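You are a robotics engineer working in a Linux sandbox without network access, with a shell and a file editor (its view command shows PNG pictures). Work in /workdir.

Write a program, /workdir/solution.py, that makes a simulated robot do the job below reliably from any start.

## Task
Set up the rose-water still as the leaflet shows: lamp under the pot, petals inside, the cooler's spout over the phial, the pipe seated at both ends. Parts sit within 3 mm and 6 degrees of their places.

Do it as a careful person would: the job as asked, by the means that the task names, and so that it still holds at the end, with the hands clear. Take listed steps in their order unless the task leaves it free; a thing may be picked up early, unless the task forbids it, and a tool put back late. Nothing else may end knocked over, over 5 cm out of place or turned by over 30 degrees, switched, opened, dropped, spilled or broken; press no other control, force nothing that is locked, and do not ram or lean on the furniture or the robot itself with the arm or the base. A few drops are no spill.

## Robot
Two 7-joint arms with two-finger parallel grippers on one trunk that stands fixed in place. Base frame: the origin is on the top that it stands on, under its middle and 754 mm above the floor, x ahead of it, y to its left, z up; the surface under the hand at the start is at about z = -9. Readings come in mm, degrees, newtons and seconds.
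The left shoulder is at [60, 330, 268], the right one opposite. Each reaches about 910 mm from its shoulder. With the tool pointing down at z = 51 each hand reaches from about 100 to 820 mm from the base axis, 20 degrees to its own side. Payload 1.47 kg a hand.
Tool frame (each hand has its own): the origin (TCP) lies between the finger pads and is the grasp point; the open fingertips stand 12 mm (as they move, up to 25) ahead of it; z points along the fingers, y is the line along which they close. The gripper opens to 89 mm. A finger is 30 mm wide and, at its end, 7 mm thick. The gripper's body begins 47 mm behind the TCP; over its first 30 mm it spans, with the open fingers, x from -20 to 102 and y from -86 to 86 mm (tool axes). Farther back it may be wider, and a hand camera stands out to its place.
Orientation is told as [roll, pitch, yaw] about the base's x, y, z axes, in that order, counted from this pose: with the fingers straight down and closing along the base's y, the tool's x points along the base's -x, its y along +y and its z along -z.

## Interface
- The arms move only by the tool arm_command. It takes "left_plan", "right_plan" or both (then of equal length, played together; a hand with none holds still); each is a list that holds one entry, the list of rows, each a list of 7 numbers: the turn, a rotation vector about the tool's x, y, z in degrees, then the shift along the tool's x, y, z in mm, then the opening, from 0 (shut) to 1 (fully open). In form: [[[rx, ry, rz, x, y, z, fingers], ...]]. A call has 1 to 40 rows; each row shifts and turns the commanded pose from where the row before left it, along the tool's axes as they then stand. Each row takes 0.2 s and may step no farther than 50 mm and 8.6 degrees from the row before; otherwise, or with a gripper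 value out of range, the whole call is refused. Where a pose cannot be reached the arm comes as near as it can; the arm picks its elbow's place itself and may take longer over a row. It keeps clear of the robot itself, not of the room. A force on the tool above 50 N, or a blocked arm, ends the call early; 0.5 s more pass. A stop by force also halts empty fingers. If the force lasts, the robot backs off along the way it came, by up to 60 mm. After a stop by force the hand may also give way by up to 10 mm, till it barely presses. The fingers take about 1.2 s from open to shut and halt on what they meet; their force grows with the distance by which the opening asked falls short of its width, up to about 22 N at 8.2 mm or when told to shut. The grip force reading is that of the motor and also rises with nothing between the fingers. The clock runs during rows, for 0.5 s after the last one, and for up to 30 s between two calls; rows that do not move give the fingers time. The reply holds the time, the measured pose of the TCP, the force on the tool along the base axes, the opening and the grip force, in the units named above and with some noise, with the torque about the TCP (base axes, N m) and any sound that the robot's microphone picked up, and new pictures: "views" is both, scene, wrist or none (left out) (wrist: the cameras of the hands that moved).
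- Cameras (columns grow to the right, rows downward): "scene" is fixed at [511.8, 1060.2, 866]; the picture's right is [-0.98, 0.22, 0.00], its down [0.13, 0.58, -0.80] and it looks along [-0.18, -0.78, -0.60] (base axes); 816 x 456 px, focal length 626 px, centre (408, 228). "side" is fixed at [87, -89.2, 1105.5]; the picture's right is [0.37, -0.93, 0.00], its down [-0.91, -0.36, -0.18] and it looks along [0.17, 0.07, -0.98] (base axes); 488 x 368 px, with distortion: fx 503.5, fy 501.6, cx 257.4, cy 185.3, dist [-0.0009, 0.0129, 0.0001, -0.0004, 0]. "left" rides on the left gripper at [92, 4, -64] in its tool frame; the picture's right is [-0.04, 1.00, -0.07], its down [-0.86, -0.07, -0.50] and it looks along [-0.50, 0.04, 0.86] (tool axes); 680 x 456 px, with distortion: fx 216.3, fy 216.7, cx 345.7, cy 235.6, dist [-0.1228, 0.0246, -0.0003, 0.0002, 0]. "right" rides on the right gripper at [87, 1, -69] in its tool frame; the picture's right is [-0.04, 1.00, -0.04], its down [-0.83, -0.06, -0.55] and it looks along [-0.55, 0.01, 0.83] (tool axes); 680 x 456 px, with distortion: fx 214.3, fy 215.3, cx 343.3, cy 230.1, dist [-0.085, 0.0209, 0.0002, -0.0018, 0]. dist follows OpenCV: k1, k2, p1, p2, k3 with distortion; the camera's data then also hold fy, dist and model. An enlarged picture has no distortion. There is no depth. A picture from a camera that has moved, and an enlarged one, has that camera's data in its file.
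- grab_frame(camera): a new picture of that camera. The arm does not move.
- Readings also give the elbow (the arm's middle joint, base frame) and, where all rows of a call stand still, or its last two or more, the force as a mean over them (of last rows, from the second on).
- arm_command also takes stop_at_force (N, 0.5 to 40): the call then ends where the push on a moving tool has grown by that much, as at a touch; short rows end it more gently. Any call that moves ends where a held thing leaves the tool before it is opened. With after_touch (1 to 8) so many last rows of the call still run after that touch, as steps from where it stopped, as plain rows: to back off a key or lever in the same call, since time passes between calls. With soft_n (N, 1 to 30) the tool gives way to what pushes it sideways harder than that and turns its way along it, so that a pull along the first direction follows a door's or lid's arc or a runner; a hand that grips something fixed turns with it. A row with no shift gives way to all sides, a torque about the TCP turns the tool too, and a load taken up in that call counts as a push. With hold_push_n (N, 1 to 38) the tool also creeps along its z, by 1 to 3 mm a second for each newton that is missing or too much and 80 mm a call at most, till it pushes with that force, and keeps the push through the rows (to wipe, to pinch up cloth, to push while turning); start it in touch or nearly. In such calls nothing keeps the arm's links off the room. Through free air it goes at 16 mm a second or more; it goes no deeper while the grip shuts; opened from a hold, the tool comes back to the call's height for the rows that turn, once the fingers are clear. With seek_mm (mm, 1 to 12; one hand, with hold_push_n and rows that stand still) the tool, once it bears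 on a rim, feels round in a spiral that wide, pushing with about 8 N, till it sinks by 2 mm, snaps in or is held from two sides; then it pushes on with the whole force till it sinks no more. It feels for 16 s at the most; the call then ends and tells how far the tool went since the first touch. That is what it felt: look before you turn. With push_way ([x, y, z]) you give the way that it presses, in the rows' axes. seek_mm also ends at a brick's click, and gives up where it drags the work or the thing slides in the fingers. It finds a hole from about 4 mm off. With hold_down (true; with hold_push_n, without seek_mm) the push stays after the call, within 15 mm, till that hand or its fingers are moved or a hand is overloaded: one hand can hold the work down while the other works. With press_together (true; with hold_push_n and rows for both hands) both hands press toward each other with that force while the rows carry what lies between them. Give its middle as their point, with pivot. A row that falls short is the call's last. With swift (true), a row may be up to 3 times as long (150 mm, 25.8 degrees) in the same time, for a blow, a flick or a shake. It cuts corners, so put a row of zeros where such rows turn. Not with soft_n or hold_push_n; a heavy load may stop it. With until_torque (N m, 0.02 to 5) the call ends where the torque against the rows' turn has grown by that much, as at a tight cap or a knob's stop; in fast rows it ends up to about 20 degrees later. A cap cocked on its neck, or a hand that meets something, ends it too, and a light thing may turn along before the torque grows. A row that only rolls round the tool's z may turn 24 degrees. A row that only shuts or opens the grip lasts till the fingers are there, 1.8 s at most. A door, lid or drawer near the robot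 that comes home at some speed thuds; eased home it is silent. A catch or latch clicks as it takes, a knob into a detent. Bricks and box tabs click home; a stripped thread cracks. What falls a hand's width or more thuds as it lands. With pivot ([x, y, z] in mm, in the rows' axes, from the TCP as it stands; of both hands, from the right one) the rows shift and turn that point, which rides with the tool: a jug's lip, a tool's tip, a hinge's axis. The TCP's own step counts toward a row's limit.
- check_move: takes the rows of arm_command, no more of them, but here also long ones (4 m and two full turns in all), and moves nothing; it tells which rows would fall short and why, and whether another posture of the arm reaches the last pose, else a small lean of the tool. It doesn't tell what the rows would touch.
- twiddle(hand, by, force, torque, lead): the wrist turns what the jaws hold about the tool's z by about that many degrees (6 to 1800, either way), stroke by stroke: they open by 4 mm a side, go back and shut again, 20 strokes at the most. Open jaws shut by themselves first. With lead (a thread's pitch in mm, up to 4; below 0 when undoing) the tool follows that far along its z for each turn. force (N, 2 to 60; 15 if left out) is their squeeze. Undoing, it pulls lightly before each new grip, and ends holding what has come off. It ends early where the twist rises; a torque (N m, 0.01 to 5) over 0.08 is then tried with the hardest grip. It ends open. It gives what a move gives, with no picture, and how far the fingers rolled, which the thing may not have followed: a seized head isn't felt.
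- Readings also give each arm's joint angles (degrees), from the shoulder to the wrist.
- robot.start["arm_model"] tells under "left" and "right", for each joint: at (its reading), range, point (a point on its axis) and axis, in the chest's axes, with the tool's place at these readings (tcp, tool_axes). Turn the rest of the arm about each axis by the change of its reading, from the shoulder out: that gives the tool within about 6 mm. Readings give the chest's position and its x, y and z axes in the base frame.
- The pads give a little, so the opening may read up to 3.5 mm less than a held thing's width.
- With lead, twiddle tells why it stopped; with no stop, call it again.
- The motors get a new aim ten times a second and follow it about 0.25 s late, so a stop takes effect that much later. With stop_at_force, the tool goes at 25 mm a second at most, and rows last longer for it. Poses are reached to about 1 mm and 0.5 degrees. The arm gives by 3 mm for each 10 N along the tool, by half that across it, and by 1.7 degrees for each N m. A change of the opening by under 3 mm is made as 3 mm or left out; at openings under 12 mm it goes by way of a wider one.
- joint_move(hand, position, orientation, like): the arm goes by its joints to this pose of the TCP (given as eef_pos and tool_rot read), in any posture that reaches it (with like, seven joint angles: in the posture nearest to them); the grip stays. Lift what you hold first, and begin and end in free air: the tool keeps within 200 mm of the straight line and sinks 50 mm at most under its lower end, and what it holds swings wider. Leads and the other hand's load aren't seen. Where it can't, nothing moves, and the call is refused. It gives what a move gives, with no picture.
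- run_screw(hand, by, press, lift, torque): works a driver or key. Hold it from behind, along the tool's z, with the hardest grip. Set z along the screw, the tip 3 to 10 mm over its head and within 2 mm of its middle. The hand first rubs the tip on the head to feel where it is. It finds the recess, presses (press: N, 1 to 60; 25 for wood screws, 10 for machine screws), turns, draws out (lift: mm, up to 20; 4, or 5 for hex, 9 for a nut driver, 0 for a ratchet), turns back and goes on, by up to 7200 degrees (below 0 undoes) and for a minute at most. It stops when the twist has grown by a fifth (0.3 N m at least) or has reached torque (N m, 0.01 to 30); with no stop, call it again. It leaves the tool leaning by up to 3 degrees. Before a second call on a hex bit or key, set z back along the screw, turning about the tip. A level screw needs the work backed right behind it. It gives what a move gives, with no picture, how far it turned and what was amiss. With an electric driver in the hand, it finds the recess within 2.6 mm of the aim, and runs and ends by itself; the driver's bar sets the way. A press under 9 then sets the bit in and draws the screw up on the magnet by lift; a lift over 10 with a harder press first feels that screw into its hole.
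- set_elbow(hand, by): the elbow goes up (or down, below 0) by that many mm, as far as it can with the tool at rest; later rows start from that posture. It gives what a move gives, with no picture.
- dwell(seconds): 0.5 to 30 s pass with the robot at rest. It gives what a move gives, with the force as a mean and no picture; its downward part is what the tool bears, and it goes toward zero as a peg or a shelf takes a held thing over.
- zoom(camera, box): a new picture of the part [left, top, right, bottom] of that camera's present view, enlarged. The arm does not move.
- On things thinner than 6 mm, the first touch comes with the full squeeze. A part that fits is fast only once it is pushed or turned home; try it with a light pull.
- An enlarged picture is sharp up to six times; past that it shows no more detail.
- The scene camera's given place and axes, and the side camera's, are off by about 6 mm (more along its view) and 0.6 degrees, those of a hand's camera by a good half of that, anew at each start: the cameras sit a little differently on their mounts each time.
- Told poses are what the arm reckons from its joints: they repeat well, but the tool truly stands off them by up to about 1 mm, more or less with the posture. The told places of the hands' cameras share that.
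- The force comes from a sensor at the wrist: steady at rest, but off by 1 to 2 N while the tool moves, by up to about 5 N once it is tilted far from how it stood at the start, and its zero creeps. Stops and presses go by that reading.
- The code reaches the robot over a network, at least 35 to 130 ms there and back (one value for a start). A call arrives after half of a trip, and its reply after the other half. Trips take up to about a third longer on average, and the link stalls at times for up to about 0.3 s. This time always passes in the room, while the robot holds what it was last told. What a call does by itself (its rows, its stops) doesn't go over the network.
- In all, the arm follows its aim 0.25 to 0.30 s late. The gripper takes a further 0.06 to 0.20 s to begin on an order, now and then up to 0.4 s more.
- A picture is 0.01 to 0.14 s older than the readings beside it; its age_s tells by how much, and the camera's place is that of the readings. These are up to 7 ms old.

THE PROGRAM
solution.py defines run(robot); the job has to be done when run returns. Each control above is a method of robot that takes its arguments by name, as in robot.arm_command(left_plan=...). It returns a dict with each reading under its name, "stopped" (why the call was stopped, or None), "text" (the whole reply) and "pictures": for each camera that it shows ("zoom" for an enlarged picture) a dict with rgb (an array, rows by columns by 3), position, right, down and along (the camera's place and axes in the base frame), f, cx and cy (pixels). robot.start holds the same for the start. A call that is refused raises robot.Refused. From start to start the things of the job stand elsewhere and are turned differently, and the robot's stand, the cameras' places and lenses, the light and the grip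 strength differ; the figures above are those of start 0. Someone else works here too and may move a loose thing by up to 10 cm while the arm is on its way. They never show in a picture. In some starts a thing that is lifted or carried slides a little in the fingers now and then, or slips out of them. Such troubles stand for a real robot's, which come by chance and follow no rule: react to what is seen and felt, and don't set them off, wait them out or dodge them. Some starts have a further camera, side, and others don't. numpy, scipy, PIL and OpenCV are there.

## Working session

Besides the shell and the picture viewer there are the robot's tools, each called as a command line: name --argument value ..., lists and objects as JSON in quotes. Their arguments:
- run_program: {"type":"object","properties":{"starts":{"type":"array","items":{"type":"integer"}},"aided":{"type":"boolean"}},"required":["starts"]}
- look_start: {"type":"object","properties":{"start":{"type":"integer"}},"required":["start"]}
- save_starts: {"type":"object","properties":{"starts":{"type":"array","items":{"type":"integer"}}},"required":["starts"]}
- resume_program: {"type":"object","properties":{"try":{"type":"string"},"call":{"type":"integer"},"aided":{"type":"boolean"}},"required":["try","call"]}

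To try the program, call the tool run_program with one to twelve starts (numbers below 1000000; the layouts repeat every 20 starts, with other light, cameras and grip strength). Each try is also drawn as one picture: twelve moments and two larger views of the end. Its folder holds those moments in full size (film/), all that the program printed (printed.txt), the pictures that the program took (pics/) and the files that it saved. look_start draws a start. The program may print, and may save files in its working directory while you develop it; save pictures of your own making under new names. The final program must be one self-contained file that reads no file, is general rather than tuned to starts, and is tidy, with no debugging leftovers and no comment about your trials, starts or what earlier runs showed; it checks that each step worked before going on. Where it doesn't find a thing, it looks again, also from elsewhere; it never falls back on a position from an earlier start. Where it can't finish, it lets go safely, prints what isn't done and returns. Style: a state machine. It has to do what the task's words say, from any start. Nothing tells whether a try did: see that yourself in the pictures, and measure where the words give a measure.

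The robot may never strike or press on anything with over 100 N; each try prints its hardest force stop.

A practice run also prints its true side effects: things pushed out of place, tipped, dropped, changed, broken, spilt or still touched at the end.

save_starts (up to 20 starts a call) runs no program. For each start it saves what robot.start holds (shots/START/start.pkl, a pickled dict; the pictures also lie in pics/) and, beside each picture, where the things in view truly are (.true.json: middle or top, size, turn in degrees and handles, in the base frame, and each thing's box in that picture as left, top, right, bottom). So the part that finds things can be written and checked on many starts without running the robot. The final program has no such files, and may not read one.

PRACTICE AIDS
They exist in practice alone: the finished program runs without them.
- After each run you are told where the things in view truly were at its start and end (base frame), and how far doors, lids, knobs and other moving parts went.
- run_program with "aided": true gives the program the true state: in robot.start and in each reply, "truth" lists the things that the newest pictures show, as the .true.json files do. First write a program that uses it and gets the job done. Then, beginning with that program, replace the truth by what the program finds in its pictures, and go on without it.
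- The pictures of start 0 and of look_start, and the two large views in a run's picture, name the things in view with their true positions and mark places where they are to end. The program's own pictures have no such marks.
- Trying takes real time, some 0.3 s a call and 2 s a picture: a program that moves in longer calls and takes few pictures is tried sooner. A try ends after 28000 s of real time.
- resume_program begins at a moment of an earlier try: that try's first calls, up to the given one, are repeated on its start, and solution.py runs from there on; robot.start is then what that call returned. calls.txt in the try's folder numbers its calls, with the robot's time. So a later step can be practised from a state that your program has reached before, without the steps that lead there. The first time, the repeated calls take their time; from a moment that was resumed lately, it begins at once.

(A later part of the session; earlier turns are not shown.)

```bash
cd /workdir && cat src/d_view.py src/e_find.py; sed -n 338,350p src/h_job.py; cat dev.py drop.py rep.sh rep2.sh
```

```text
# ---------------------------------------------------------------- pictures and edge fitting

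def camera_pose(picture):
    return Pose(np.stack([picture["right"], picture["down"], picture["along"]], 1), picture["position"])


class View:
    """A picture with its lens, the camera's pose and the hand that carried the camera."""

    def __init__(self, picture, camera, tool, width):
        self.rgb = np.ascontiguousarray(picture["rgb"], np.uint8)
        self.camera, self.tool, self.width, self.most_drift = camera, tool, width, 0.8
        self.focal = np.array([picture["f"], picture.get("fy", picture["f"])], float)
        self.centre = np.array([picture["cx"], picture["cy"]], float) - 0.5
        self.dist = picture.get("dist")
        self.size = np.array(self.rgb.shape[1::-1])
        tones = np.sqrt(cv2.GaussianBlur(self.rgb.astype(np.float32), (0, 0), 0.9) + 6)
        self.slopes = [cv2.Sobel(tones, cv2.CV_32F, *order, scale=1 / 8) for order in ((1, 0), (0, 1))]
        self.grain = float(np.quantile(norm(self.slopes[0][::3, ::3]), 0.4))

    def relative_to(self, frame):
        """The same view with another frame for its world, in which its place is exact."""
        view = copy(self)
        view.camera, view.tool, view.most_drift = frame.inv @ self.camera, frame.inv @ self.tool, 0.0
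        return view

    def pixels(self, local):
        """Pixel positions of points given in the camera's own axes."""
        p = local[..., :2] / np.maximum(local[..., 2:], 1.0)
        if self.dist is not None:
            k1, k2, p1, p2, k3 = self.dist
            r2 = dot(p, p)[..., None]
            p = p * (1 + r2 * (k1 + r2 * (k2 + r2 * k3)) + 2 * dot(p, (p2, p1))[..., None]) + r2 * (p2, p1)
        return p * self.focal + self.centre

    def project(self, points):
        return self.pixels(self.camera.inv(points))

    def frames(self, points):
        p = self.project(points)
        return ((p > 2) & (p < self.size - 3)).all(-1) & (self.camera.inv(points)[..., 2] > 20)

    def shows(self, points):
        """Which points lie in the picture and are not behind the hand's own gripper."""
        back = self.tool.inv
        blinds = gripper_boxes(self.width) + [[-0.7], [0.7]]
        return self.frames(points) & ~behind_boxes(blinds, back(points), back(self.camera.t))

    def edge_strength(self, across, along):
        """0 to 1: how clearly colour slopes across and along a direction make an edge."""
        excess = np.maximum(across - 1.5 * along - 1.2 * self.grain, 0)
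        return excess / (excess + 0.05 + self.grain)

    @cached_property
    def colours(self):
        """Redness, yellowness and lightness of each pixel."""
        smooth = cv2.GaussianBlur(self.rgb.astype(np.float32), (0, 0), 1.2)
        red, green, blue = cv2.split(np.log(smooth + 12))
        return red - green, green - blue, smooth.max(-1)

    @cached_property
    def edge_maps(self):
        """Edge strength for each of eight directions of the edge's normal."""
        gx, gy = self.slopes
        across = [norm(gx * np.float32(x) + gy * np.float32(y)) for x, y, _ in rz(np.arange(8) * 22.5) @ X]
        return [self.edge_strength(across[k], across[k - 4]) for k in range(8)]

    def lookup(self, points):
        """Row and column of the pixel that shows each point."""
        p = np.clip(self.project(points).round(), 0, self.size - 1).astype(int)
        return p[..., 1], p[..., 0]

    def edges_near(self, pixels, normals, reach, most=10):
        """The clearest edges that cross each normal: their offsets in pixels and strengths."""
        offsets = np.arange(-reach, reach + 1)
        grid = (pixels[:, None] + offsets[:, None] * normals[:, None]).astype(np.float32)
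        gx, gy = (cv2.remap(s, grid, None, cv2.INTER_LINEAR) for s in self.slopes)
        nx, ny = normals.T.astype(np.float32)[..., None, None]
        across, along = norm(gx * nx + gy * ny), norm(gy * nx - gx * ny)
        before, here, after = across[:, :-2], across[:, 1:-1], across[:, 2:]
        strength = self.edge_strength(here, along[:, 1:-1]) * ((here > before) & (here >= after))
        peak = offsets[1:-1] + np.clip((after - before) / np.maximum(4 * here - 2 * before - 2 * after, 1e-6), -1, 1)
        best = np.argsort(-strength, axis=1)[:, :most]
        return np.take_along_axis(peak, best, 1), np.take_along_axis(strength, best, 1)


class Sighting:
    """A shape in a view. place(x) gives its pose in the camera's axes and its scale for unknowns x."""

    def __init__(self, view, shape, place, shown, most=360):
        self.view, self.shape, self.place, self.shown, self.most = view, shape, place, shown, most

    def measure(self, x, spread, reach):
        """How each outline point moves with x, and which edges lie near it, all in mm."""
        pose, scale = self.place(x * spread)
        points, tangents, weights = self.shape.outline(pose.inv.t / scale, self.most)
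        keep = self.shown(self.view.camera(pose(points * scale)))
        points, tangents, weights = points[keep], tangents[keep], weights[keep]
        if len(points) < 4:
            return None
        local = pose(points * scale)
        pixels = self.view.pixels(local)
        normals = unit(self.view.pixels(pose((points + 0.2 * tangents) * scale)) - pixels)[:, ::-1] * (1, -1)
        mm = np.median(local[:, 2]) / self.view.focal[0]
        slopes = []
        for step in np.eye(len(x)) * 0.02:
            moved, moved_scale = self.place((x + step) * spread)
            slopes.append(dot(self.view.pixels(moved(points * moved_scale)) - pixels, normals) * mm / 0.02)
        offsets, strengths = self.view.edges_near(pixels, normals, int(np.clip(reach / mm, 6, 110)))
        return np.array(slopes).T, offsets * mm, strengths, weights, np.full(len(points), mm)


def fit(sightings, spread, reach, starts=48):
    """Unknowns x (each about 0 +- spread) that lay the outlines on edges, and the share that match."""
    spread = np.array(spread, float)
    x, quality = np.zeros(len(spread)), 0.0
    random = np.random.default_rng(0)
    for reach, count in ((reach, starts), (min(reach, 3.0), starts // 3), (1.5, 1)):
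        found = [m for m in (s.measure(x, spread, reach) for s in sightings) if m]
        if not found:
            return x * spread, 0.0
        slopes, offsets, strengths, weights, mm = (np.concatenate(c).astype(np.float32) for c in zip(*found))
        scatter = np.linalg.inv(np.eye(len(x)) + slopes.T @ slopes / len(slopes) * len(x) / (0.5 * reach) ** 2)
        steps = random.standard_normal((max(count, 1), len(x))) @ np.linalg.cholesky(scatter).T
        steps[0] = 0
        for blur in np.geomspace(max(reach / 5, 0.35), 0.2, 9):
            width = np.maximum(blur, 0.9 * mm).astype(np.float32)
            gaps = offsets - (steps.astype(np.float32) @ slopes.T)[..., None]
            match = strengths * np.exp(np.maximum(-0.5 * (gaps / width[:, None]) ** 2, -30))
            target = offsets[np.arange(len(offsets)), match.argmax(-1)]
            match = match.max(-1)
            merit = 0.15 * match @ weights - 0.5 * dot(x + steps, x + steps)
            pull = 0.15 * match * weights / width ** 2
            normal = (pull[:, None] * slopes.T) @ slopes + np.eye(len(x))
            steps = np.linalg.solve(normal, ((pull * target) @ slopes - x)[..., None])[..., 0]
        best = merit.argmax()
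        x = x + steps[best]
        close = (np.abs(gaps[best]) < np.maximum(0.5, 1.1 * mm)[:, None]) & (strengths > 0.2)
        quality = float(close.any(-1) @ weights / max(weights.sum(), 25.0))
    return x * spread, quality




# ---------------------------------------------------------------- finding things

WORK_DEPTH = 460.0        # the parts lie within this distance ahead
WORK_AREA = np.array([[50.0, -700.0], [WORK_DEPTH + 120, 700.0]])


class Thing:
    """A part at a pose."""

    def __init__(self, kind, pose):
        self.kind, self.pose = kind, pose
        self.points = pose(kind.shape.skin)
        self.middle = (self.points.min(0) + self.points.max(0)) / 2
        self.radius = norm(self.points - self.middle).max()

    def hides(self, points, eye):
        hidden = norm(np.cross(self.middle - eye, unit(points - eye))) < self.radius
        back = self.pose.inv
        hidden[hidden] = self.kind.shape.hides(back(points[hidden]), back(eye))
        return hidden

    def overlaps(self, other):
        return np.mean(cKDTree(other.points).query(self.points, distance_upper_bound=5)[0] < 5) > 0.2

    def tint(self, view):
        core = self.pose(core_points(self.kind))
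        core = core[view.shows(core)]
        return float(self.kind.tint(*(c[view.lookup(core)] for c in view.colours)).mean()) if len(core) else 0.0


def core_points(kind):
    """A few points that lie well within the part's silhouette from any side."""
    skin = kind.shape.skin
    picks = skin[np.random.default_rng(0).choice(len(skin), 24, replace=False)]
    return np.array([skin[norm(skin - p) < 25].mean(0) for p in picks])


def unhidden(view, others):
    def shown(points):
        keep = view.shows(points)
        for other in others:
            keep[keep] = ~other.hides(points[keep], view.camera.t)
        return keep

    return shown


def nudged(thing, x):
    return thing.pose.turned(turn(x[3:6]), thing.middle).shifted(x[:3])


def match(thing, views, others, spread, reach, load=None):
    """The shift, turn and growth that fit a thing to the views, as the last view has it, and the quality.

    Each earlier view may be off by as much as the arm's reckoning drifts on the way from there.
    """
    def sighting(k, view):
        def place(x):
            drift = x[7 + 3 * k:10 + 3 * k] if view is not views[-1] else 0
            return view.camera.shifted(drift).inv @ nudged(thing, x), 1 + x[6]

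        blinds = list(others) + ([Thing(load.kind, view.tool @ load.pose)] if load else [])
        return Sighting(view, thing.kind.shape, place, unhidden(view, blinds))

    ways = [views[-1].tool.inv @ view.tool for view in views[:-1]]
    drifts = [min(views[0].most_drift, 0.002 * norm(way.t) + 0.008 * norm(turn_vector(way.R))) for way in ways]
    spread = np.r_[spread, np.zeros(7 - len(spread)), np.repeat(drifts, 3)]
    return fit([sighting(k, view) for k, view in enumerate(views)], spread, reach)


def refine(thing, views, others, spread, reach, load=None):
    x, quality = match(thing, views, others, spread, reach, load)
    return Thing(thing.kind, nudged(thing, x)), quality


def with_spout(thing, views, others):
    """A part turned about its axis to where the views show its spout, and how well the spout shows."""
    spout, best = thing.kind.spout, (0.0, thing.pose)
    for spin in range(0, 360, 12):
        def pose(x):
            return thing.pose @ Pose(rz(spin + x[0]), x[1:])

        body = Thing(thing.kind, thing.pose @ Pose(rz(spin + 180)))
        sightings = [Sighting(view, spout, lambda x, view=view: (view.camera.inv @ pose(x), 1),
                              unhidden(view, others + [body])) for view in views]
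        x, quality = fit(sightings, (5, 0.7, 0.7, 1.5), 8, starts=12)
        seen = Thing(replace(thing.kind, shape=spout), pose(x))
        shown = max(s.shown(seen.points).mean() * np.sqrt(seen.tint(s.view)) for s in sightings)
        best = max(best, (quality * min(1, shown / 0.6), thing.pose @ Pose(rz(spin + x[0]))), key=lambda pair: pair[0])
    return Thing(thing.kind, best[1]), best[0]


def table_top(views, height):
    """Points on the bare table, known by the colour that is commonest in its middle."""
    spots = grid(*WORK_AREA, 15) + height * Z
    patches = spots[:, None] + 12 * spokes(8)
    bare = np.zeros(len(spots), bool)
    for view in views:
        hues = np.stack([c[view.lookup(patches)] for c in view.colours[:2]], -1)
        seen = view.frames(patches).all(1) & view.shows(spots)
        central = hues[seen & (np.abs(spots[:, 1]) < 500)].mean(1)
        if len(central):
            commonest = central[cKDTree(central).query_ball_point(central, 0.08, return_length=True).argmax()]
            bare |= seen & (norm(hues - commonest) < 0.1).all(1)
    return spots[bare]


def guesses(kind, stances, view, ground):
    """Poses on the ground, in any of the stances and turned any way, that suit colours and edges; best first."""
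    skin, core = kind.shape.skin, core_points(kind)
    middle = (skin.min(0) + skin.max(0)) / 2
    radius = norm(skin - middle).max()
    slack = np.clip(radius / 22, 2, 6)
    spots = ground(1.4 * slack)
    spots = spots[view.frames(spots + 30 * Z)]
    reach = 2 * round(slack * view.focal[0] / view.camera.t[2]) + 1
    edges = np.array([cv2.dilate(m, np.ones((reach, reach))) for m in view.edge_maps])
    tint = kind.tint(*view.colours)
    found = []
    for stance in stances:
        lever = radius * (norm(stance[:2, 2]) if kind.round else 1)
        for R in rz(np.linspace(0, 360, int(2.5 * lever / slack) + 1, endpoint=False)) @ stance:
            feet = spots - R @ middle * (1, 1, 0) - (skin @ R[2]).min() * Z
            feet = feet[tint[view.lookup(feet[:, None] + core[:3] @ R.T)].mean(1) > 0.25]
            tiles = (feet[:, :2] // 140) @ (1, 100)
            for tile in np.unique(tiles):
                near = feet[tiles == tile]
                pose = Pose(R, near.mean(0))
                points, tangents, weights = kind.shape.outline(pose.inv(view.camera.t), 72)
                way = view.project(pose(points + tangents)) - view.project(pose(points))
                direction = np.round(heading(way.T) / 22.5 + 4).astype(int) % 8
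                for some, keep in ((np.s_[::4], 100), (np.s_[:], 1)):
                    rows, columns = view.lookup(near[:, None] + points[some] @ R.T)
                    colour = tint[view.lookup(near[:, None] + core[some] @ R.T)].mean(1)
                    score = edges[direction[some], rows, columns] @ weights[some] / weights.sum() * np.sqrt(colour)
                    near = near[np.argsort(-score)[:keep]]
                found.append((score.max(), Pose(R, near[0])))
    chosen = []
    for _, pose in sorted(found, key=lambda pair: -pair[0]):
        if all(norm(pose(core) - other(core)).mean() > 0.35 * radius for other in chosen):
            chosen.append(pose)
            yield Thing(kind, pose)


def in_plain_view(thing, views, others):
    """The largest share of a thing that any of the views has a clear line to."""
    return max(unhidden(view, others)(thing.points[::5]).mean() for view in views)


def search(kind, stances, views, others, ground, ruled_out):
    """The likeliest place of a part in the views, away from the places ruled out, and its score."""
    def possible(thing):
        return (in_plain_view(thing, [view], others) > 0.6 and not any(map(thing.overlaps, others))
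                and all(norm(thing.middle - place) > 20 for place in ruled_out))

    best, best_score, tried = None, 0.0, []
    for view in views:
        for guess in islice(filter(possible, islice(guesses(kind, stances, view, ground), 80)), 4):
            if all(norm(guess.points - thing.points).mean() > 6 for thing in tried):
                seeing = [v for v in views if v.shows(guess.points[::5]).mean() > 0.4]
                thing, quality = refine(guess, seeing, others, (4, 4, 4, 5, 5, 5), 10)
                tried += [guess, thing]
                score = quality * np.sqrt(min(1, thing.tint(view) / 0.7))
                if score > best_score and possible(thing):
                    best, best_score = thing, score
    return best, best_score


def fit_mount(mount, views):
    """The hand camera's true mount, from where it sees its own finger pads, and the quality."""
    def moved(x):
        return Pose(turn(x[3:]) @ mount.R, mount.t + x[:3])

    sightings = [Sighting(view, pads_shape(view.width), lambda x: (moved(x).inv, 1), view.frames) for view in views]
    x, quality = fit(sightings, (3, 3, 5, 0.3, 0.3, 0.3), 18, starts=96)
    return moved(x), quality
                - 2 * np.minimum(space, 70) - 0.5 * spots[:, 0] + 500 * unevenness)
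        usable = (space > 20) & (unevenness < 0.25) & view.shows(disc.reshape(-1, 3)).reshape(len(spots), -1).all(1)
        chosen = []
        for spot in spots[usable][np.argsort(cost[usable])]:
            if len(chosen) < 4 and all(norm(spot - other) > 70 for other in chosen):
                chosen.append(spot)
        return chosen

    def plans(self):
        """Goals, arms, grasps and widths: first those that serve the seat, then those that lead somewhere handier."""
        thing, room, seat = self.things[self.name], self.room(self.name), self.seat_of(self.name)
        handy = (place for place in self.resting_places if room.picks(self.arms, Thing(self.kind, place), seat))
        for goal in chain([seat], handy, self.resting_places):


# ======== development tracing
import pickle as _pk, time as _tm, traceback as _tb
np.set_printoptions(precision=2,suppress=True,linewidth=200)
_L=[]; _n=[0]; _depth=[0]; _F=[]
def _log(*a): _L.append(' '.join(map(str,a)))
_print=print
def print(*a): _log('PRINT',*a)
def _vd(v): return (dict(rgb=v.rgb,f=v.focal[0],fy=v.focal[1],cx=v.centre[0]+.5,cy=v.centre[1]+.5),(v.camera.R,v.camera.t),(v.tool.R,v.tool.t),v.width)
def _td(t): return t and (t.kind.name,t.pose.R,t.pose.t,float(t.kind.shape.skin[:,2].max()))
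_match=match
def match(thing,views,others,spread,reach,load=None,**k):
    x,q=_match(thing,views,others,spread,reach,load,**k)
    if not _depth[0]:
        new=Thing(thing.kind,nudged(thing,x))
        _log(f'  fit#{len(_F)}',thing.kind.name,len(views),f'q {q:.2f}','dx',x[:6],x[6:] if len(x)>7 else '','at',new.pose.t,f'tilt {new.pose.tilt:.1f}','' if thing.kind.round else f'yaw {heading(new.pose.R[:,0]):.1f}')
        _F.append((_td(thing),_td(new),[_vd(v) for v in views],[_td(o) for o in others],_td(load),spread,reach,q))
    return x,q
_search=search
def search(kind,stances,views,others,*a,**k):
    _depth[0]+=1; t=_tm.time()
    try: th,sc=_search(kind,stances,views,others,*a,**k)
    finally: _depth[0]-=1
    _log(f'  search#{len(_F)}',kind.name,len(stances),f'{sc:.2f}',th and (th.middle,round(float(th.pose.tilt),1),round(float(heading(th.pose.R[:,0])))),f'{_tm.time()-t:.1f}s')
    _F.append((_td(Thing(kind,Pose())),_td(th),[_vd(v) for v in views],[_td(o) for o in others],None,None,0,sc))
    return th,sc
_fm=fit_mount
def fit_mount(m,v):
    r=_fm(m,v); _log('  mount',r[0].t-m.t,turn_vector(r[0].R@m.R.T),round(r[1],2)); return r
_follow=Arm.follow
def _f(s,poses,*a,**k):
    r=_follow(s,poses,*a,**k)
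    _log('  follow',s.name[0],len(poses),'->',s.tool.t,"err",s.tool.t-poses[-1].t,f'{norm(turn_vector(s.tool.R.T@poses[-1].R)):.1f}d w {s.width} F',s.force,(r or '')[:90]); return r
Arm.follow=_f
_swing=Arm.swing
def _s(s,t):
    r=_swing(s,t); _log('  swing',s.name[0],t.t.round(),'' if r else ('FAILED',s.posture(t)[0]),s.joints.round()); return r
Arm.swing=_s
_cf=Arm.can_follow
def _c(s,p):
    r=_cf(s,p)
    if not r: _log('  cannot follow',len(p),p[-1].t,_last[0][:300])
    return r
Arm.can_follow=_c
_last=['']; _clock=[0]
class _Spy:
    def __init__(s,r): s._r=r; s.start=r.start; s.Refused=r.Refused
    def __getattr__(s,n):
        def call(**k):
            try: o=getattr(s._r,n)(**k)
            except s.Refused as e: _log('  REFUSED',n,str(e)[:200]); raise
            _last[0]=o.get('text',''); _clock[0]=o.get('clock',_clock[0])
            for key in o:
                if 'sound' in key or 'heard' in key: _log('  SOUND',o[key])
            _truth(o)
            return o
        return call
_T={}
_N=dict(stand='still stand',lamp='spirit lamp',phial='blue phial',pot='copper still pot',basket='petal basket',dome='onion dome',cooler='coil cooler',pipe='swan-neck pipe')
_TL={}
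def _truth(o):
    tr=o.get('truth')
    if not tr: return
    for t in (tr['things'] if isinstance(tr,dict) else tr):
        if not all(k in t for k in ('tilt','yaw','size','centre')): continue
        p=_TL.get(t['name']); _T[t['name']]=t
        held=_J and _J[0].load is not None and _N[_J[0].name]==t['name']
        if not held and (p is None or norm(np.subtract(p['centre'],t['centre']))>2.5 or abs(p['tilt']-t['tilt'])>2):
            if p: _log('  TRUTH',t['name'],p['centre'],'->',t['centre'],'yaw',t['yaw'],'tilt',t['tilt'],'size',t['size'])
            _TL[t['name']]=t
def _verdict():
    if 'still stand' not in _T: return
    st=_T['still stand']; s=max(st['size'])/300; yaw=st['yaw']
    if 'stand' in _J[0].things:
        y=heading(_J[0].things['stand'].pose.R[:,0])
        if abs(wrap(y-yaw))<1: yaw=y
    o='VERDICT'; ok=True
    for n,(x,z) in dict(lamp=(-85,37.5),phial=(112,50.5),pot=(-85,112.5),basket=(-85,151.5),dome=(-85,186),cooler=(68.5,147.3),pipe=(-17.5,228)).items():
        t=_T.get(_N[n])
        if not t: o+=f' {n}:?'; continue
        d=rz(-yaw)@(np.subtract(t['centre'],st['centre']))-np.array([x,0,z-48])*s
        a=max(t['tilt'],abs(wrap(t['yaw']-yaw)) if n in('cooler','pipe') else 0)
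        o+=f' {n}:{norm(d):.1f}/{a:.0f}'; ok&=norm(d)<3 and a<6
    _log(o,'OK' if ok else 'BAD',f't={_clock[0]}')
_J=[]
_seated=Job.seated
def _se(s,n,**k):
    r=_seated(s,n,**k)
    if all(c in s.things for c in s.kinds[n].rests_on):
        off=s.seat_of(n).inv@s.things[n].pose; m=s.kinds[n].shape.skin[:,2].max()/2*Z
        if norm(off.t)<60: _log('  seated',n,r,off(m)-m,f'tilt {off.tilt:.1f}','' if s.kinds[n].round else turn_vector(off.R))
    return r
Job.seated=_se
for _k in [k for k in vars(Job) if k.startswith('do_')]:
    def _w(s,_o=getattr(Job,_k),_k=_k):
        _log(f'== {_k[3:].upper()} {s.name} t={_clock[0]} real={_tm.time()-_T0:.0f}'); return _o(s)
    setattr(Job,_k,_w)
_T0=_tm.time()
def run(robot):
    try:
        _truth(robot.start); spy=_Spy(robot); _J.append(Job(spy)); _J[0].run()
        if _T: spy.grab_frame(camera='scene'); _verdict()
    except Exception: _log('CRASH',_tb.format_exc()); _print('CRASH')
    finally:
        open('log.txt','w').write('\n'.join(_L)+'\n'); _pk.dump(_F,open('fits.pkl','wb'))


# ======== practice only: let go of parts in mid-carry, to exercise the recovery
_DROP=set('lamp phial pot basket dome cooler pipe'.split()); _rng=[]
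_co=Job.carry_over
def _drop(s,tool,**k):
    if s.name in _DROP and s.direct:
        if not _rng: _rng.append(np.random.default_rng(int(abs(s.things['stand'].pose.t[:2]).sum()*100)))
        r=_rng[0]; arm=s.arm
        route=next((x for x in s.room().routes(arm,s.load,tool) if arm.can_follow(x)),None)
        if route:
            _DROP.discard(s.name); pts=cKDTree(s.room().things[:,:2])
            ok=[i for i,p in enumerate(route) if pts.query(p(s.load.points)[:,:2])[0].min()>25] or [0]
            if r.random()<.3: ok=list(range(len(route)))[len(route)//2:]
            arm.move(route[:r.choice(ok)+1],step=30)
            a=r.uniform(0,360); mid=arm.tool(s.load.middle)
            p=arm.tool.turned(turn(rz(a)@X*r.uniform(0,12 if s.name=='pot' else 30)),mid).shifted(8*Z)
            if arm.can_follow([p]) and headroom(hand_boxes(FULL_OPENING),p,s.room().points,8)>0: arm.move([p])
            _log('  DROP',s.name,mid)
            arm.set_opening(min(arm.width+35,89)); arm.follow([arm.tool.shifted(50*Z)]); arm.set_opening(0)
            raise Setback('DROPPED')
    return _co(s,tool,**k)
Job.carry_over=_drop
#!/bin/bash
cd /workdir; for d in runs/$1_*; do echo "## $d"; grep -E "^PRINT|VERDICT|CRASH|REFUSED|Error" $d/log.txt | grep -v "is set up" | cut -c1-130 | uniq -c | sed 's/^ *1 //' | head -${2:-14}
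grep "^==" $d/log.txt | awk '{printf "%s%s ", substr($2,1,3), ($2=="LOCATE"?":"$3:"")} END {print $NF}' | sed -E 's/CHO LOC:[a-z]+ APP GRA CAR SEA CHE /+/g; s/CHO //g'; done
#!/bin/bash
cd /workdir; for d in runs/$1*; do echo "## $d"; grep -E "^PRINT|VERDICT|CRASH|Error|TRUTH.*tilt ([4-9]|[0-9][0-9]+) " $d/log.txt | grep -v -E "is set up" | sed -E 's/^PRINT //; s/TRUTH [a-z -]* \[[^]]*\] ->//; s/ size.*//; s/\.0//g' | cut -c1-${3:-110} | uniq -c | sed 's/^ *1 //' | head -${2:-24}; done
```

```bash
cd /workdir && grep -n -E "^==|PRINT|TRUTH|DROP" runs/023_start93/log.txt | cut -c1-200 | sed -n 1,90p
```

```text
1:== PREPARE stand t=0 real=0
19:== SURVEY stand t=44.9 real=41
36:== CHOOSE stand t=94.7 real=221
37:== LOCATE lamp t=94.7 real=221
43:== APPROACH lamp t=130.9 real=249
46:== GRASP lamp t=145.4 real=285
58:== CARRY lamp t=156.6 real=299
61:  DROP lamp [267.32 179.61  90.35]
65:PRINT lamp: DROPPED
66:== RECOVER lamp t=169.8 real=312
67:  TRUTH spirit lamp [186.0, 346.0, 21.0] -> [263.0, 185.0, 21.0] yaw -109.0 tilt 0 size [46.0, 46.0, 37.0]
70:== INSPECT lamp t=172.8 real=315
74:== CHOOSE lamp t=179.6 real=322
75:== LOCATE lamp t=179.6 real=322
84:== APPROACH lamp t=187.6 real=332
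87:== GRASP lamp t=202.3 real=352
100:== CARRY lamp t=213.4 real=367
104:== SEAT lamp t=220.9 real=377
115:  TRUTH spirit lamp [263.0, 185.0, 21.0] -> [282.0, 55.0, 31.0] yaw -17.0 tilt 0 size [46.0, 46.0, 37.0]
118:== CHECK lamp t=234.6 real=394
121:== CHOOSE lamp t=234.6 real=394
122:== LOCATE phial t=234.6 real=394
133:== APPROACH phial t=248.5 real=408
136:== GRASP phial t=256.2 real=416
149:== CARRY phial t=268.3 real=430
152:  DROP phial [ 325.69 -165.91  102.06]
157:PRINT phial: DROPPED
158:== RECOVER phial t=280.6 real=444
159:  TRUTH blue phial [286.0, -433.0, 34.0] -> [201.0, -226.0, 14.0] yaw 107.0 tilt 90 size [38.0, 38.0, 62.0]
162:== INSPECT phial t=283.8 real=446
168:== CHOOSE phial t=289.6 real=454
169:== LOCATE phial t=289.6 real=454
176:PRINT phial: it is no longer where it was
177:== RECOVER phial t=297.1 real=462
179:== INSPECT phial t=299.2 real=464
185:== CHOOSE phial t=305.6 real=471
186:== SURVEY phial t=305.6 real=471
195:== CHOOSE phial t=323.0 real=503
196:== LOCATE phial t=323.0 real=503
202:== APPROACH phial t=342.8 real=521
206:== GRASP phial t=357.4 real=534
217:== CARRY phial t=369.1 real=548
222:== SEAT phial t=380.8 real=566
231:  TRUTH coil cooler [330.0, -249.0, 59.0] -> [333.0, -245.0, 59.0] yaw 37.0 tilt 0 size [91.0, 56.0, 113.0]
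232:  TRUTH swan-neck pipe [431.0, -307.0, 37.0] -> [435.0, -303.0, 37.0] yaw -78.0 tilt 0 size [139.0, 10.0, 68.0]
233:  TRUTH pipe board [347.0, -324.0, 12.0] -> [351.0, -320.0, 12.0] yaw -78.0 tilt 0 size [211.0, 259.0, 35.0]
278:PRINT phial: it does not sink into its seat
279:== RECOVER phial t=432.1 real=643
283:== CARRY phial t=434.0 real=646
287:== SEAT phial t=438.9 real=654
317:  TRUTH swan-neck pipe [435.0, -303.0, 37.0] -> [436.0, -300.0, 37.0] yaw -78.0 tilt 0 size [139.0, 10.0, 68.0]
325:  TRUTH coil cooler [333.0, -245.0, 59.0] -> [335.0, -243.0, 59.0] yaw 37.0 tilt 0 size [91.0, 56.0, 113.0]
326:  TRUTH pipe board [351.0, -320.0, 12.0] -> [352.0, -317.0, 12.0] yaw -78.0 tilt 0 size [211.0, 259.0, 35.0]
343:PRINT phial: it does not sink into its seat
344:== RECOVER phial t=485.5 real=721
348:== CARRY phial t=487.4 real=724
352:== SEAT phial t=492.4 real=735
361:  TRUTH coil cooler [335.0, -243.0, 59.0] -> [336.0, -240.0, 59.0] yaw 38.0 tilt 0 size [91.0, 56.0, 113.0]
362:  TRUTH swan-neck pipe [436.0, -300.0, 37.0] -> [438.0, -297.0, 37.0] yaw -78.0 tilt 0 size [139.0, 10.0, 68.0]
363:  TRUTH pipe board [352.0, -317.0, 12.0] -> [354.0, -315.0, 12.0] yaw -78.0 tilt 0 size [211.0, 259.0, 35.0]
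408:PRINT phial: it does not sink into its seat
409:== RECOVER phial t=539.4 real=804
413:== CARRY phial t=541.3 real=807
417:== SEAT phial t=546.2 real=816
446:  TRUTH pipe board [354.0, -315.0, 12.0] -> [355.0, -312.0, 12.0] yaw -78.0 tilt 0 size [211.0, 259.0, 35.0]
448:  TRUTH swan-neck pipe [438.0, -297.0, 37.0] -> [440.0, -294.0, 37.0] yaw -78.0 tilt 0 size [139.0, 10.0, 68.0]
456:  TRUTH coil cooler [336.0, -240.0, 59.0] -> [337.0, -237.0, 59.0] yaw 38.0 tilt 0 size [91.0, 56.0, 113.0]
473:PRINT phial: it does not sink into its seat
474:== RECOVER phial t=591.6 real=882
478:== CARRY phial t=593.7 real=885
482:== SEAT phial t=598.6 real=893
491:  TRUTH coil cooler [337.0, -237.0, 59.0] -> [339.0, -235.0, 59.0] yaw 38.0 tilt 0 size [91.0, 56.0, 113.0]
492:  TRUTH swan-neck pipe [440.0, -294.0, 37.0] -> [442.0, -292.0, 37.0] yaw -78.0 tilt 0 size [139.0, 10.0, 68.0]
493:  TRUTH pipe board [355.0, -312.0, 12.0] -> [357.0, -310.0, 12.0] yaw -78.0 tilt 0 size [211.0, 259.0, 35.0]
538:PRINT phial: it does not sink into its seat
539:== RECOVER phial t=644.1 real=962
543:== CARRY phial t=646.0 real=965
547:== SEAT phial t=650.9 real=973
569:  TRUTH pipe board [357.0, -310.0, 12.0] -> [358.0, -307.0, 12.0] yaw -78.0 tilt 0 size [211.0, 259.0, 35.0]
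571:  TRUTH swan-neck pipe [442.0, -292.0, 37.0] -> [443.0, -289.0, 37.0] yaw -78.0 tilt 0 size [139.0, 10.0, 68.0]
586:  TRUTH coil cooler [339.0, -235.0, 59.0] -> [341.0, -232.0, 59.0] yaw 38.0 tilt 0 size [91.0, 56.0, 113.0]
603:PRINT phial: it does not sink into its seat
604:== RECOVER phial t=696.2 real=1040
608:== CARRY phial t=698.1 real=1043
612:== SEAT phial t=703.1 real=1052
628:PRINT phial: the move was stopped in row 3 (right hand): the arm was blocked (forearm on something outside); the commanded pose is now the measured one
629:== RECOVER phial t=716.3 real=1072
633:== CARRY phial t=718.2 real=1075
637:== SEAT phial t=723.1 real=1083
645:  TRUTH coil cooler [341.0, -232.0, 59.0] -> [342.0, -229.0, 59.0] yaw 38.0 tilt 0 size [91.0, 56.0, 113.0]
```

```bash
cd /workdir && ls runs/023_start93 | head; cat runs/023_start93/printed.txt | tail -20 | cut -c1-400; cat sub.py; cat w/full.py | head -40
```

```text
calls.txt
film
film.png
fits.pkl
log.txt
pics
printed.txt
solution.py
def sub(f,a,b):
    f='/workdir/'+f if '/' in f or f=='dev.py' else __import__('glob').glob(f'/workdir/src/*_{f}.py')[0]
    s=open(f).read(); assert s.count(a)==1,(f,a,s.count(a)); open(f,'w').write(s.replace(a,b))
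# usage: full.py run fit:view ... full pictures with overlays
import sys; sys.path.insert(0,'/workdir')
from sf import *
ims=[];L=[]
for a in sys.argv[1:]:
    if '_' in a: F=fits(a); continue
    f=F[int(a.split(':')[0])]; t=mk(f[1]) or mk(f[0])
    for j,v in enumerate(f[2]):
        if ':' in a and str(j) not in a.split(':')[1]: continue
        v=mv(v); im=(255*(v.rgb[...,::-1]/255.)**.75).astype(np.uint8).copy()
        P,T,w=t.kind.shape.outline(t.pose.inv(v.camera.t),260); W=t.pose(P)
        for p in v.project(W[v.shows(W)]): cv2.circle(im,tuple(int(x) for x in p*16),14,(0,255,0),-1,cv2.LINE_AA,4)
        ims.append(cv2.resize(im,(680,456),interpolation=cv2.INTER_AREA)); L.append(f'{a} {t.kind.name} {f[-1]:.2f}')
mosaic(ims,min(2,len(ims)),'w/m.png',labels=L)
```

```bash
cd /workdir && sed -n 196,250p runs/023_start93/log.txt | cut -c1-220; ls runs/023_start93/film
```

```text
== LOCATE phial t=323.0 real=503
  swing l [224. -57. 244.]  [ 67. -30.  -0. 157.   1.  19.  -1.]
  swing l [ 270. -241.  244.]  [70. 35. -0. 64.  0. 88. -0.]
  fit#61 phial 2 q 0.85 dx [-0.29  1.21  1.3   0.11  0.15  0.79] [ 0.   -0.83  0.14  0.46] at [ 171.23 -233.65   12.06] tilt 90.0 
  fit#62 phial 1 q 0.71 dx [ 0.44 -0.21  0.03 -0.26  0.87  2.18]  at [ 171.92 -234.93   12.54] tilt 90.9 
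  fit#63 cooler 1 q 0.88 dx [-1.24  1.42  0.22  0.08  0.36  0.04]  at [ 315.3  -257.86   -0.07] tilt 0.1 yaw 36.6
== APPROACH phial t=342.8 real=521
  swing l [184. 710. 398.]  [-69. -14.  -2. 104.  -0.  90.   0.]
  swing r [ 200. -201.  244.]  [ 46. -39.   2. 146.  -4.  93.  33.]
  follow r 2 -> [ 199.7 -201.1   96.9] err [-0.39 -0.02  0.25] 0.2d w 15.8 F [ 0.6 -1.4  0.8] 
== GRASP phial t=357.4 real=534
  follow r 2 -> [ 199.7 -201.2   96.9] err [-0.25 -0.11  0.16] 0.0d w 54.0 F [ 0.6 -1.4  0.9] 
  fit#64 phial 1 q 0.71 dx [-0.13 -1.73 -0.94  0.13 -0.67 -0.19]  at [ 171.08 -235.3    10.77] tilt 89.4 
  fit#65 phial 1 q 0.92 dx [ 0.51 -1.34  0.12  0.18 -0.55  0.28]  at [ 171.77 -235.13   11.89] tilt 89.5 
  follow r 2 -> [ 205.6 -219.4   32. ] err [ 0.1  -0.24  0.39] 0.2d w 54.0 F [ 0.6 -1.2  0. ] 
  fit#66 phial 1 q 0.94 dx [-0.4  -0.21  0.46 -0.06  0.25 -0.04]  at [ 171.36 -235.32   12.47] tilt 89.7 
  follow r 2 -> [ 205.6 -219.3   32. ] err [ 0.41  0.06 -0.03] 0.3d w 54.0 F [ 0.6 -1.1  0.1] 
  follow r 2 -> [ 205.6 -219.3   32.1] err [0.26 0.04 0.08] 0.2d w 38.2 F [ 0.6 -1.2  0.7] 
  follow r 1 -> [ 205.2 -219.4   57.4] err [-0.4 -0.1  0.3] 0.0d w 38.2 F [ 0.7 -1.5 -0.4] 
  fit#67 phial 1 q 0.88 dx [ 0.12  0.14 -0.28  0.01 -0.08 -0.06]  at [-31.06  -0.06  28.69] tilt 104.7 
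  fit#68 phial 1 q 0.87 dx [ 0.15  0.14 -0.31  0.01 -0.07 -0.05]  at [-31.04  -0.06  28.67] tilt 104.7 
== CARRY phial t=369.1 real=548
  cannot follow 12 [ 193.18 -130.35   48.63] right hand would fall short: row 12 (row 12: joint 2, 4 at its end (1 is at the shoulder); short by 291.0 mm and 0.0 degrees; no clear posture reaches the last pose from here;
  follow r 11 -> [ 265.3 -173.1  147.5] err [ 0.48 -0.4   0.46] 0.2d w 38.2 F [-0.8  0.1  0.8] 
  follow r 5 -> [ 193.2 -130.3  134. ] err [ 0.02  0.05 -0.01] 0.2d w 38.2 F [-0.7  0.1  0.3] 
  fit#69 stand 2 q 0.85 dx [-0.04  0.17  1.27  0.01 -0.01 -0.11] [ 0.    0.05 -0.   -0.02] at [242.93 -15.68  -5.01] tilt 0.3 yaw -118.2
== SEAT phial t=380.8 real=566
  fit#70 phial 1 q 0.93 dx [ 0.12  0.06 -0.12  0.   -0.01 -0.06]  at [-30.95   0.04  28.56] tilt 104.7 
  fit#71 phial 1 q 0.93 dx [ 0.13  0.06 -0.14  0.   -0.   -0.06]  at [-30.93   0.04  28.55] tilt 104.7 
  follow r 2 -> [ 192.4 -130.1   67.7] err [-0.44 -0.02  0.29] 0.2d w 38.2 F [-0.8 -0.1  0.9] 
  fit#72 phial 1 q 0.95 dx [ 0.16 -0.02 -0.1  -0.    0.05 -0.03]  at [-30.78   0.03  28.49] tilt 104.7 
  fit#73 phial 1 q 0.95 dx [ 0.18 -0.02 -0.11 -0.    0.05 -0.03]  at [-30.76   0.03  28.48] tilt 104.7 
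  fit#74 stand 1 q 0.89 dx [-0.35 -0.37 -0.1   0.    0.    0.  ]  at [242.59 -16.05  -5.1 ] tilt 0.3 yaw -118.2
  follow r 1 -> [ 192.7 -130.2   63.4] err [0.19 0.18 0.24] 0.2d w 38.2 F [-0.4  0.   1. ] 
  follow r 1 -> [ 192.7 -130.8   59. ] err [ 0.22 -0.44 -0.16] 0.2d w 38.2 F [-1.2 -0.3  1.2] 
  TRUTH coil cooler [330.0, -249.0, 59.0] -> [333.0, -245.0, 59.0] yaw 37.0 tilt 0 size [91.0, 56.0, 113.0]
  TRUTH swan-neck pipe [431.0, -307.0, 37.0] -> [435.0, -303.0, 37.0] yaw -78.0 tilt 0 size [139.0, 10.0, 68.0]
  TRUTH pipe board [347.0, -324.0, 12.0] -> [351.0, -320.0, 12.0] yaw -78.0 tilt 0 size [211.0, 259.0, 35.0]
  follow r 1 -> [ 190.6 -128.9   68.7] err [-1.95  1.39 26.23] 0.2d w 38.2 F [-1.1 -0.2  0.6] stopped in row 6 (right hand): the arm was blocked (forearm on something outside); the com
  follow r 1 -> [ 190.6 -128.9   68.5] err [ 0.   0.  -0.2] 0.0d w 38.2 F [-1.  -0.2  0.6] 
  fit#75 phial 1 q 0.92 dx [ 0.05  0.   -0.06 -0.   -0.01 -0.04]  at [-30.74   0.06  28.42] tilt 104.7 
  fit#76 phial 1 q 0.92 dx [ 0.05  0.   -0.07 -0.   -0.01 -0.04]  at [-30.73   0.06  28.42] tilt 104.7 
  fit#77 stand 1 q 0.86 dx [ 0.18 -0.02 -0.06  0.    0.    0.  ]  at [242.77 -16.07  -5.16] tilt 0.3 yaw -118.2
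  follow r 1 -> [ 193.3 -132.    63.5] err [ 0.52 -0.35  0.47] 0.1d w 38.2 F [-0.9 -0.4  0.9] 
  follow r 1 -> [ 192.1 -132.    59. ] err [-0.69 -0.37 -0.03] 0.1d w 38.2 F [-0.6 -0.2  0.9] 
  follow r 1 -> [ 192.3 -131.8   55.7] err [-0.52 -0.24 13.36] 0.4d w 38.2 F [-0.9  0.   1. ] stopped in row 6 (right hand): the arm was blocked (forearm on something outside); the com
  follow r 1 -> [ 192.5 -131.8   67.2] err [0.22 0.05 0.1 ] 0.1d w 38.2 F [-0.7 -0.1  0.3] 
  fit#78 phial 1 q 0.94 dx [ 0.01 -0.02  0.03 -0.   -0.    0.03]  at [-30.73   0.02  28.45] tilt 104.7 
  fit#79 phial 1 q 0.93 dx [ 0.01 -0.02  0.03 -0.   -0.    0.03]  at [-30.73   0.02  28.45] tilt 104.7 
  fit#80 stand 1 q 0.92 dx [-0.11 -0.05 -0.09  0.    0.    0.  ]  at [242.65 -16.12  -5.26] tilt 0.3 yaw -118.2
  follow r 1 -> [ 192.1 -129.3   62.7] err [-0.5  -0.17 -0.24] 0.3d w 38.2 F [-0.5 -0.1  0.7] 
  follow r 1 -> [ 192.3 -129.6   58.5] err [-0.31 -0.49 -0.44] 0.4d w 38.2 F [-0.6 -0.1  1.2] 
  follow r 1 -> [ 191.9 -129.5   70.5] err [-0.75 -0.46 28.25] 0.2d w 38.2 F [-0.6  0.   0.6] stopped in row 5 (right hand): the arm was blocked (forearm on something outside); the com
  follow r 1 -> [ 191.9 -129.5   70.3] err [ 0.   0.  -0.2] 0.0d w 38.2 F [-0.7 -0.1  0.6] 
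  fit#81 phial 1 q 0.92 dx [ 0.02  0.02 -0.01 -0.   -0.   -0.05]  at [-30.71   0.06  28.44] tilt 104.7 
00_0s.png
01_26s.png
02_51s.png
03_142s.png
04_183s.png
05_237s.png
06_296s.png
07_378s.png
08_467s.png
09_576s.png
10_711s.png
11_798s.png
```

View /workdir/runs/023_start93/film.png

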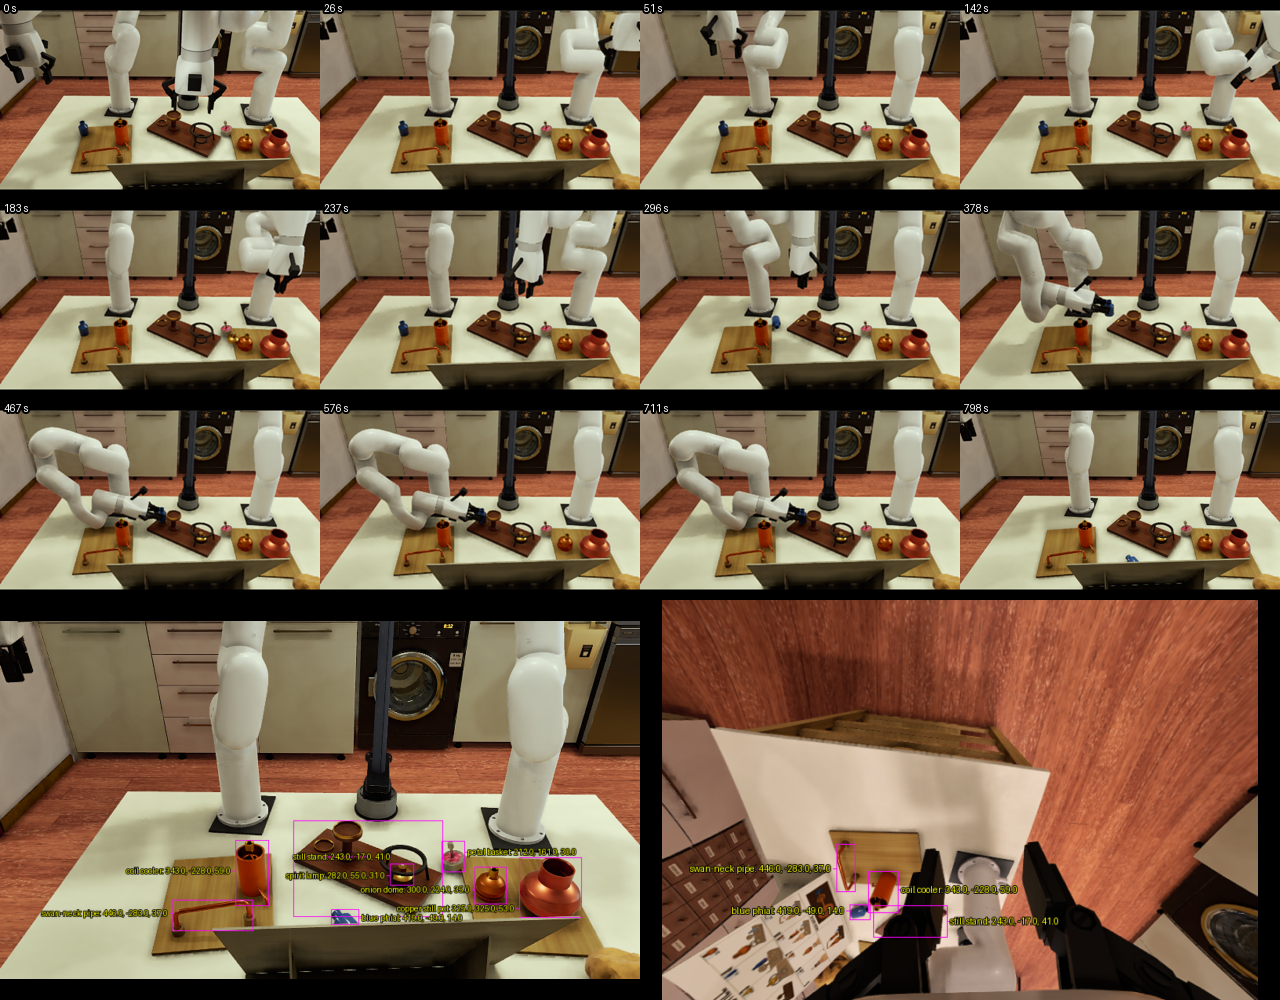

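```bash
cd /workdir && cat runs/*/log.txt | grep -o "stopped in row.*" | sed -E 's/row [0-9]+//; s/[0-9.]+ N/X N/g; s/\((left|right) hand\)//' | sort | uniq -c | sort -rn | head; grep -l "was blocked" runs/*/log.txt
```

```text
    193 stopped in  : the force on the tool changed by as much as was asked; the 
    141 stopped in  : the force on the tool changed by as much as was asked; the
     62 stopped in  : the force on the tool changed by as much as was asked; the c
     50 stopped in  : the arm was blocked (forearm on something outside); the com
     15 stopped in  : the force on the tool changed by as much as was asked; the commanded pose now lies on the row's line, as far along as the tool got
     10 stopped in  : the held thing left the tool; the commanded pose is now the measured one
      5 stopped in  : the held thing left the tool; the commanded pose is now the 
      4 stopped in  : the held thing left the tool; the commanded pose is now the
      3 stopped in  : the arm was blocked (forearm on something outside); the commanded pose is now the measured one
      1 stopped in  : the held thing left the tool; the commanded pose is now th
runs/023_start93/log.txt
```

```bash
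cd /workdir && grep -n -E "^==|PRINT|TRUTH|DROP" runs/023_start90/log.txt | grep -n -E "pipe" | cut -c1-170 | head -70
```

```text
36:189:  TRUTH swan-neck pipe [382.0, -277.0, 40.0] -> [385.0, -277.0, 40.0] yaw -91.0 tilt 8 size [136.0, 9.0, 67.0]
127:634:== LOCATE pipe t=821.0 real=1127
128:640:== APPROACH pipe t=829.0 real=1139
129:643:== GRASP pipe t=836.6 real=1144
130:652:== CARRY pipe t=846.6 real=1155
131:655:  DROP pipe [324.89 -94.46 247.48]
132:660:PRINT pipe: DROPPED
133:661:== RECOVER pipe t=861.3 real=1169
134:662:  TRUTH swan-neck pipe [385.0, -277.0, 40.0] -> [145.0, -95.0, 4.0] yaw 137.0 tilt 91 size [136.0, 9.0, 67.0]
135:664:== INSPECT pipe t=862.6 real=1170
136:676:== CHOOSE pipe t=869.2 real=1178
137:677:== LOCATE pipe t=869.2 real=1178
138:683:PRINT pipe: it is no longer where it was
139:684:== RECOVER pipe t=875.0 real=1186
140:686:== INSPECT pipe t=878.8 real=1189
141:698:== CHOOSE pipe t=886.1 real=1198
142:699:== SURVEY pipe t=886.1 real=1198
143:707:== CHOOSE pipe t=903.4 real=1278
144:708:== LOCATE pipe t=903.4 real=1278
145:713:== APPROACH pipe t=934.8 real=1303
146:717:== GRASP pipe t=950.2 real=1318
147:730:== SET_ASIDE pipe t=961.8 real=1330
148:732:== PUT_DOWN pipe t=963.8 real=1332
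149:736:  TRUTH swan-neck pipe [145.0, -95.0, 4.0] -> [197.0, -79.0, 4.0] yaw 151.0 tilt 91 size [136.0, 9.0, 67.0]
150:739:== INSPECT pipe t=973.4 real=1342
151:752:== CHOOSE pipe t=983.2 real=1352
152:753:== LOCATE pipe t=983.2 real=1352
153:758:== APPROACH pipe t=989.1 real=1359
154:761:== GRASP pipe t=996.8 real=1367
155:774:== SET_ASIDE pipe t=1008.2 real=1380
156:776:== PUT_DOWN pipe t=1009.8 real=1382
157:780:  TRUTH swan-neck pipe [197.0, -79.0, 4.0] -> [197.0, -48.0, 4.0] yaw 154.0 tilt 91 size [136.0, 9.0, 67.0]
158:783:== INSPECT pipe t=1019.6 real=1392
159:796:== CHOOSE pipe t=1028.7 real=1401
160:797:== LOCATE pipe t=1028.7 real=1401
161:802:== APPROACH pipe t=1034.6 real=1408
162:805:== GRASP pipe t=1043.0 real=1418
163:817:== SET_ASIDE pipe t=1053.6 real=1430
164:819:== PUT_DOWN pipe t=1055.2 real=1432
165:823:  TRUTH swan-neck pipe [197.0, -48.0, 4.0] -> [198.0, -19.0, 4.0] yaw 156.0 tilt 91 size [136.0, 9.0, 67.0]
166:826:== INSPECT pipe t=1064.8 real=1441
167:839:== CHOOSE pipe t=1073.9 real=1450
168:840:== LOCATE pipe t=1073.9 real=1450
169:845:== APPROACH pipe t=1080.0 real=1458
170:849:== GRASP pipe t=1094.5 real=1471
171:860:== SET_ASIDE pipe t=1104.3 real=1483
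172:862:== PUT_DOWN pipe t=1106.2 real=1486
173:866:  TRUTH swan-neck pipe [198.0, -19.0, 4.0] -> [198.0, -110.0, 4.0] yaw 148.0 tilt 91 size [136.0, 9.0, 67.0]
174:869:== INSPECT pipe t=1115.9 real=1495
175:882:== CHOOSE pipe t=1124.3 real=1504
176:883:== LOCATE pipe t=1124.3 real=1504
177:888:== APPROACH pipe t=1131.8 real=1513
178:892:== GRASP pipe t=1145.9 real=1527
179:904:== SET_ASIDE pipe t=1156.5 real=1539
180:906:== PUT_DOWN pipe t=1158.8 real=1541
181:910:  TRUTH swan-neck pipe [198.0, -110.0, 4.0] -> [213.0, -81.0, 4.0] yaw 148.0 tilt 91 size [136.0, 9.0, 67.0]
182:913:== INSPECT pipe t=1168.5 real=1551
183:926:== CHOOSE pipe t=1177.9 real=1561
184:927:== LOCATE pipe t=1177.9 real=1561
185:932:== APPROACH pipe t=1184.9 real=1568
186:935:== GRASP pipe t=1192.0 real=1576
187:942:  TRUTH swan-neck pipe [213.0, -81.0, 4.0] -> [207.0, -85.0, 4.0] yaw 143.0 tilt 91 size [136.0, 9.0, 67.0]
188:950:== SET_ASIDE pipe t=1201.9 real=1588
189:952:== PUT_DOWN pipe t=1205.4 real=1593
190:956:  TRUTH swan-neck pipe [207.0, -85.0, 4.0] -> [226.0, -244.0, 11.0] yaw 115.0 tilt 91 size [136.0, 9.0, 67.0]
191:959:== INSPECT pipe t=1214.0 real=1602
192:973:== CHOOSE pipe t=1227.8 real=1616
193:974:== LOCATE pipe t=1227.8 real=1616
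194:982:== APPROACH pipe t=1238.8 real=1629
195:985:== GRASP pipe t=1249.8 real=1638
```

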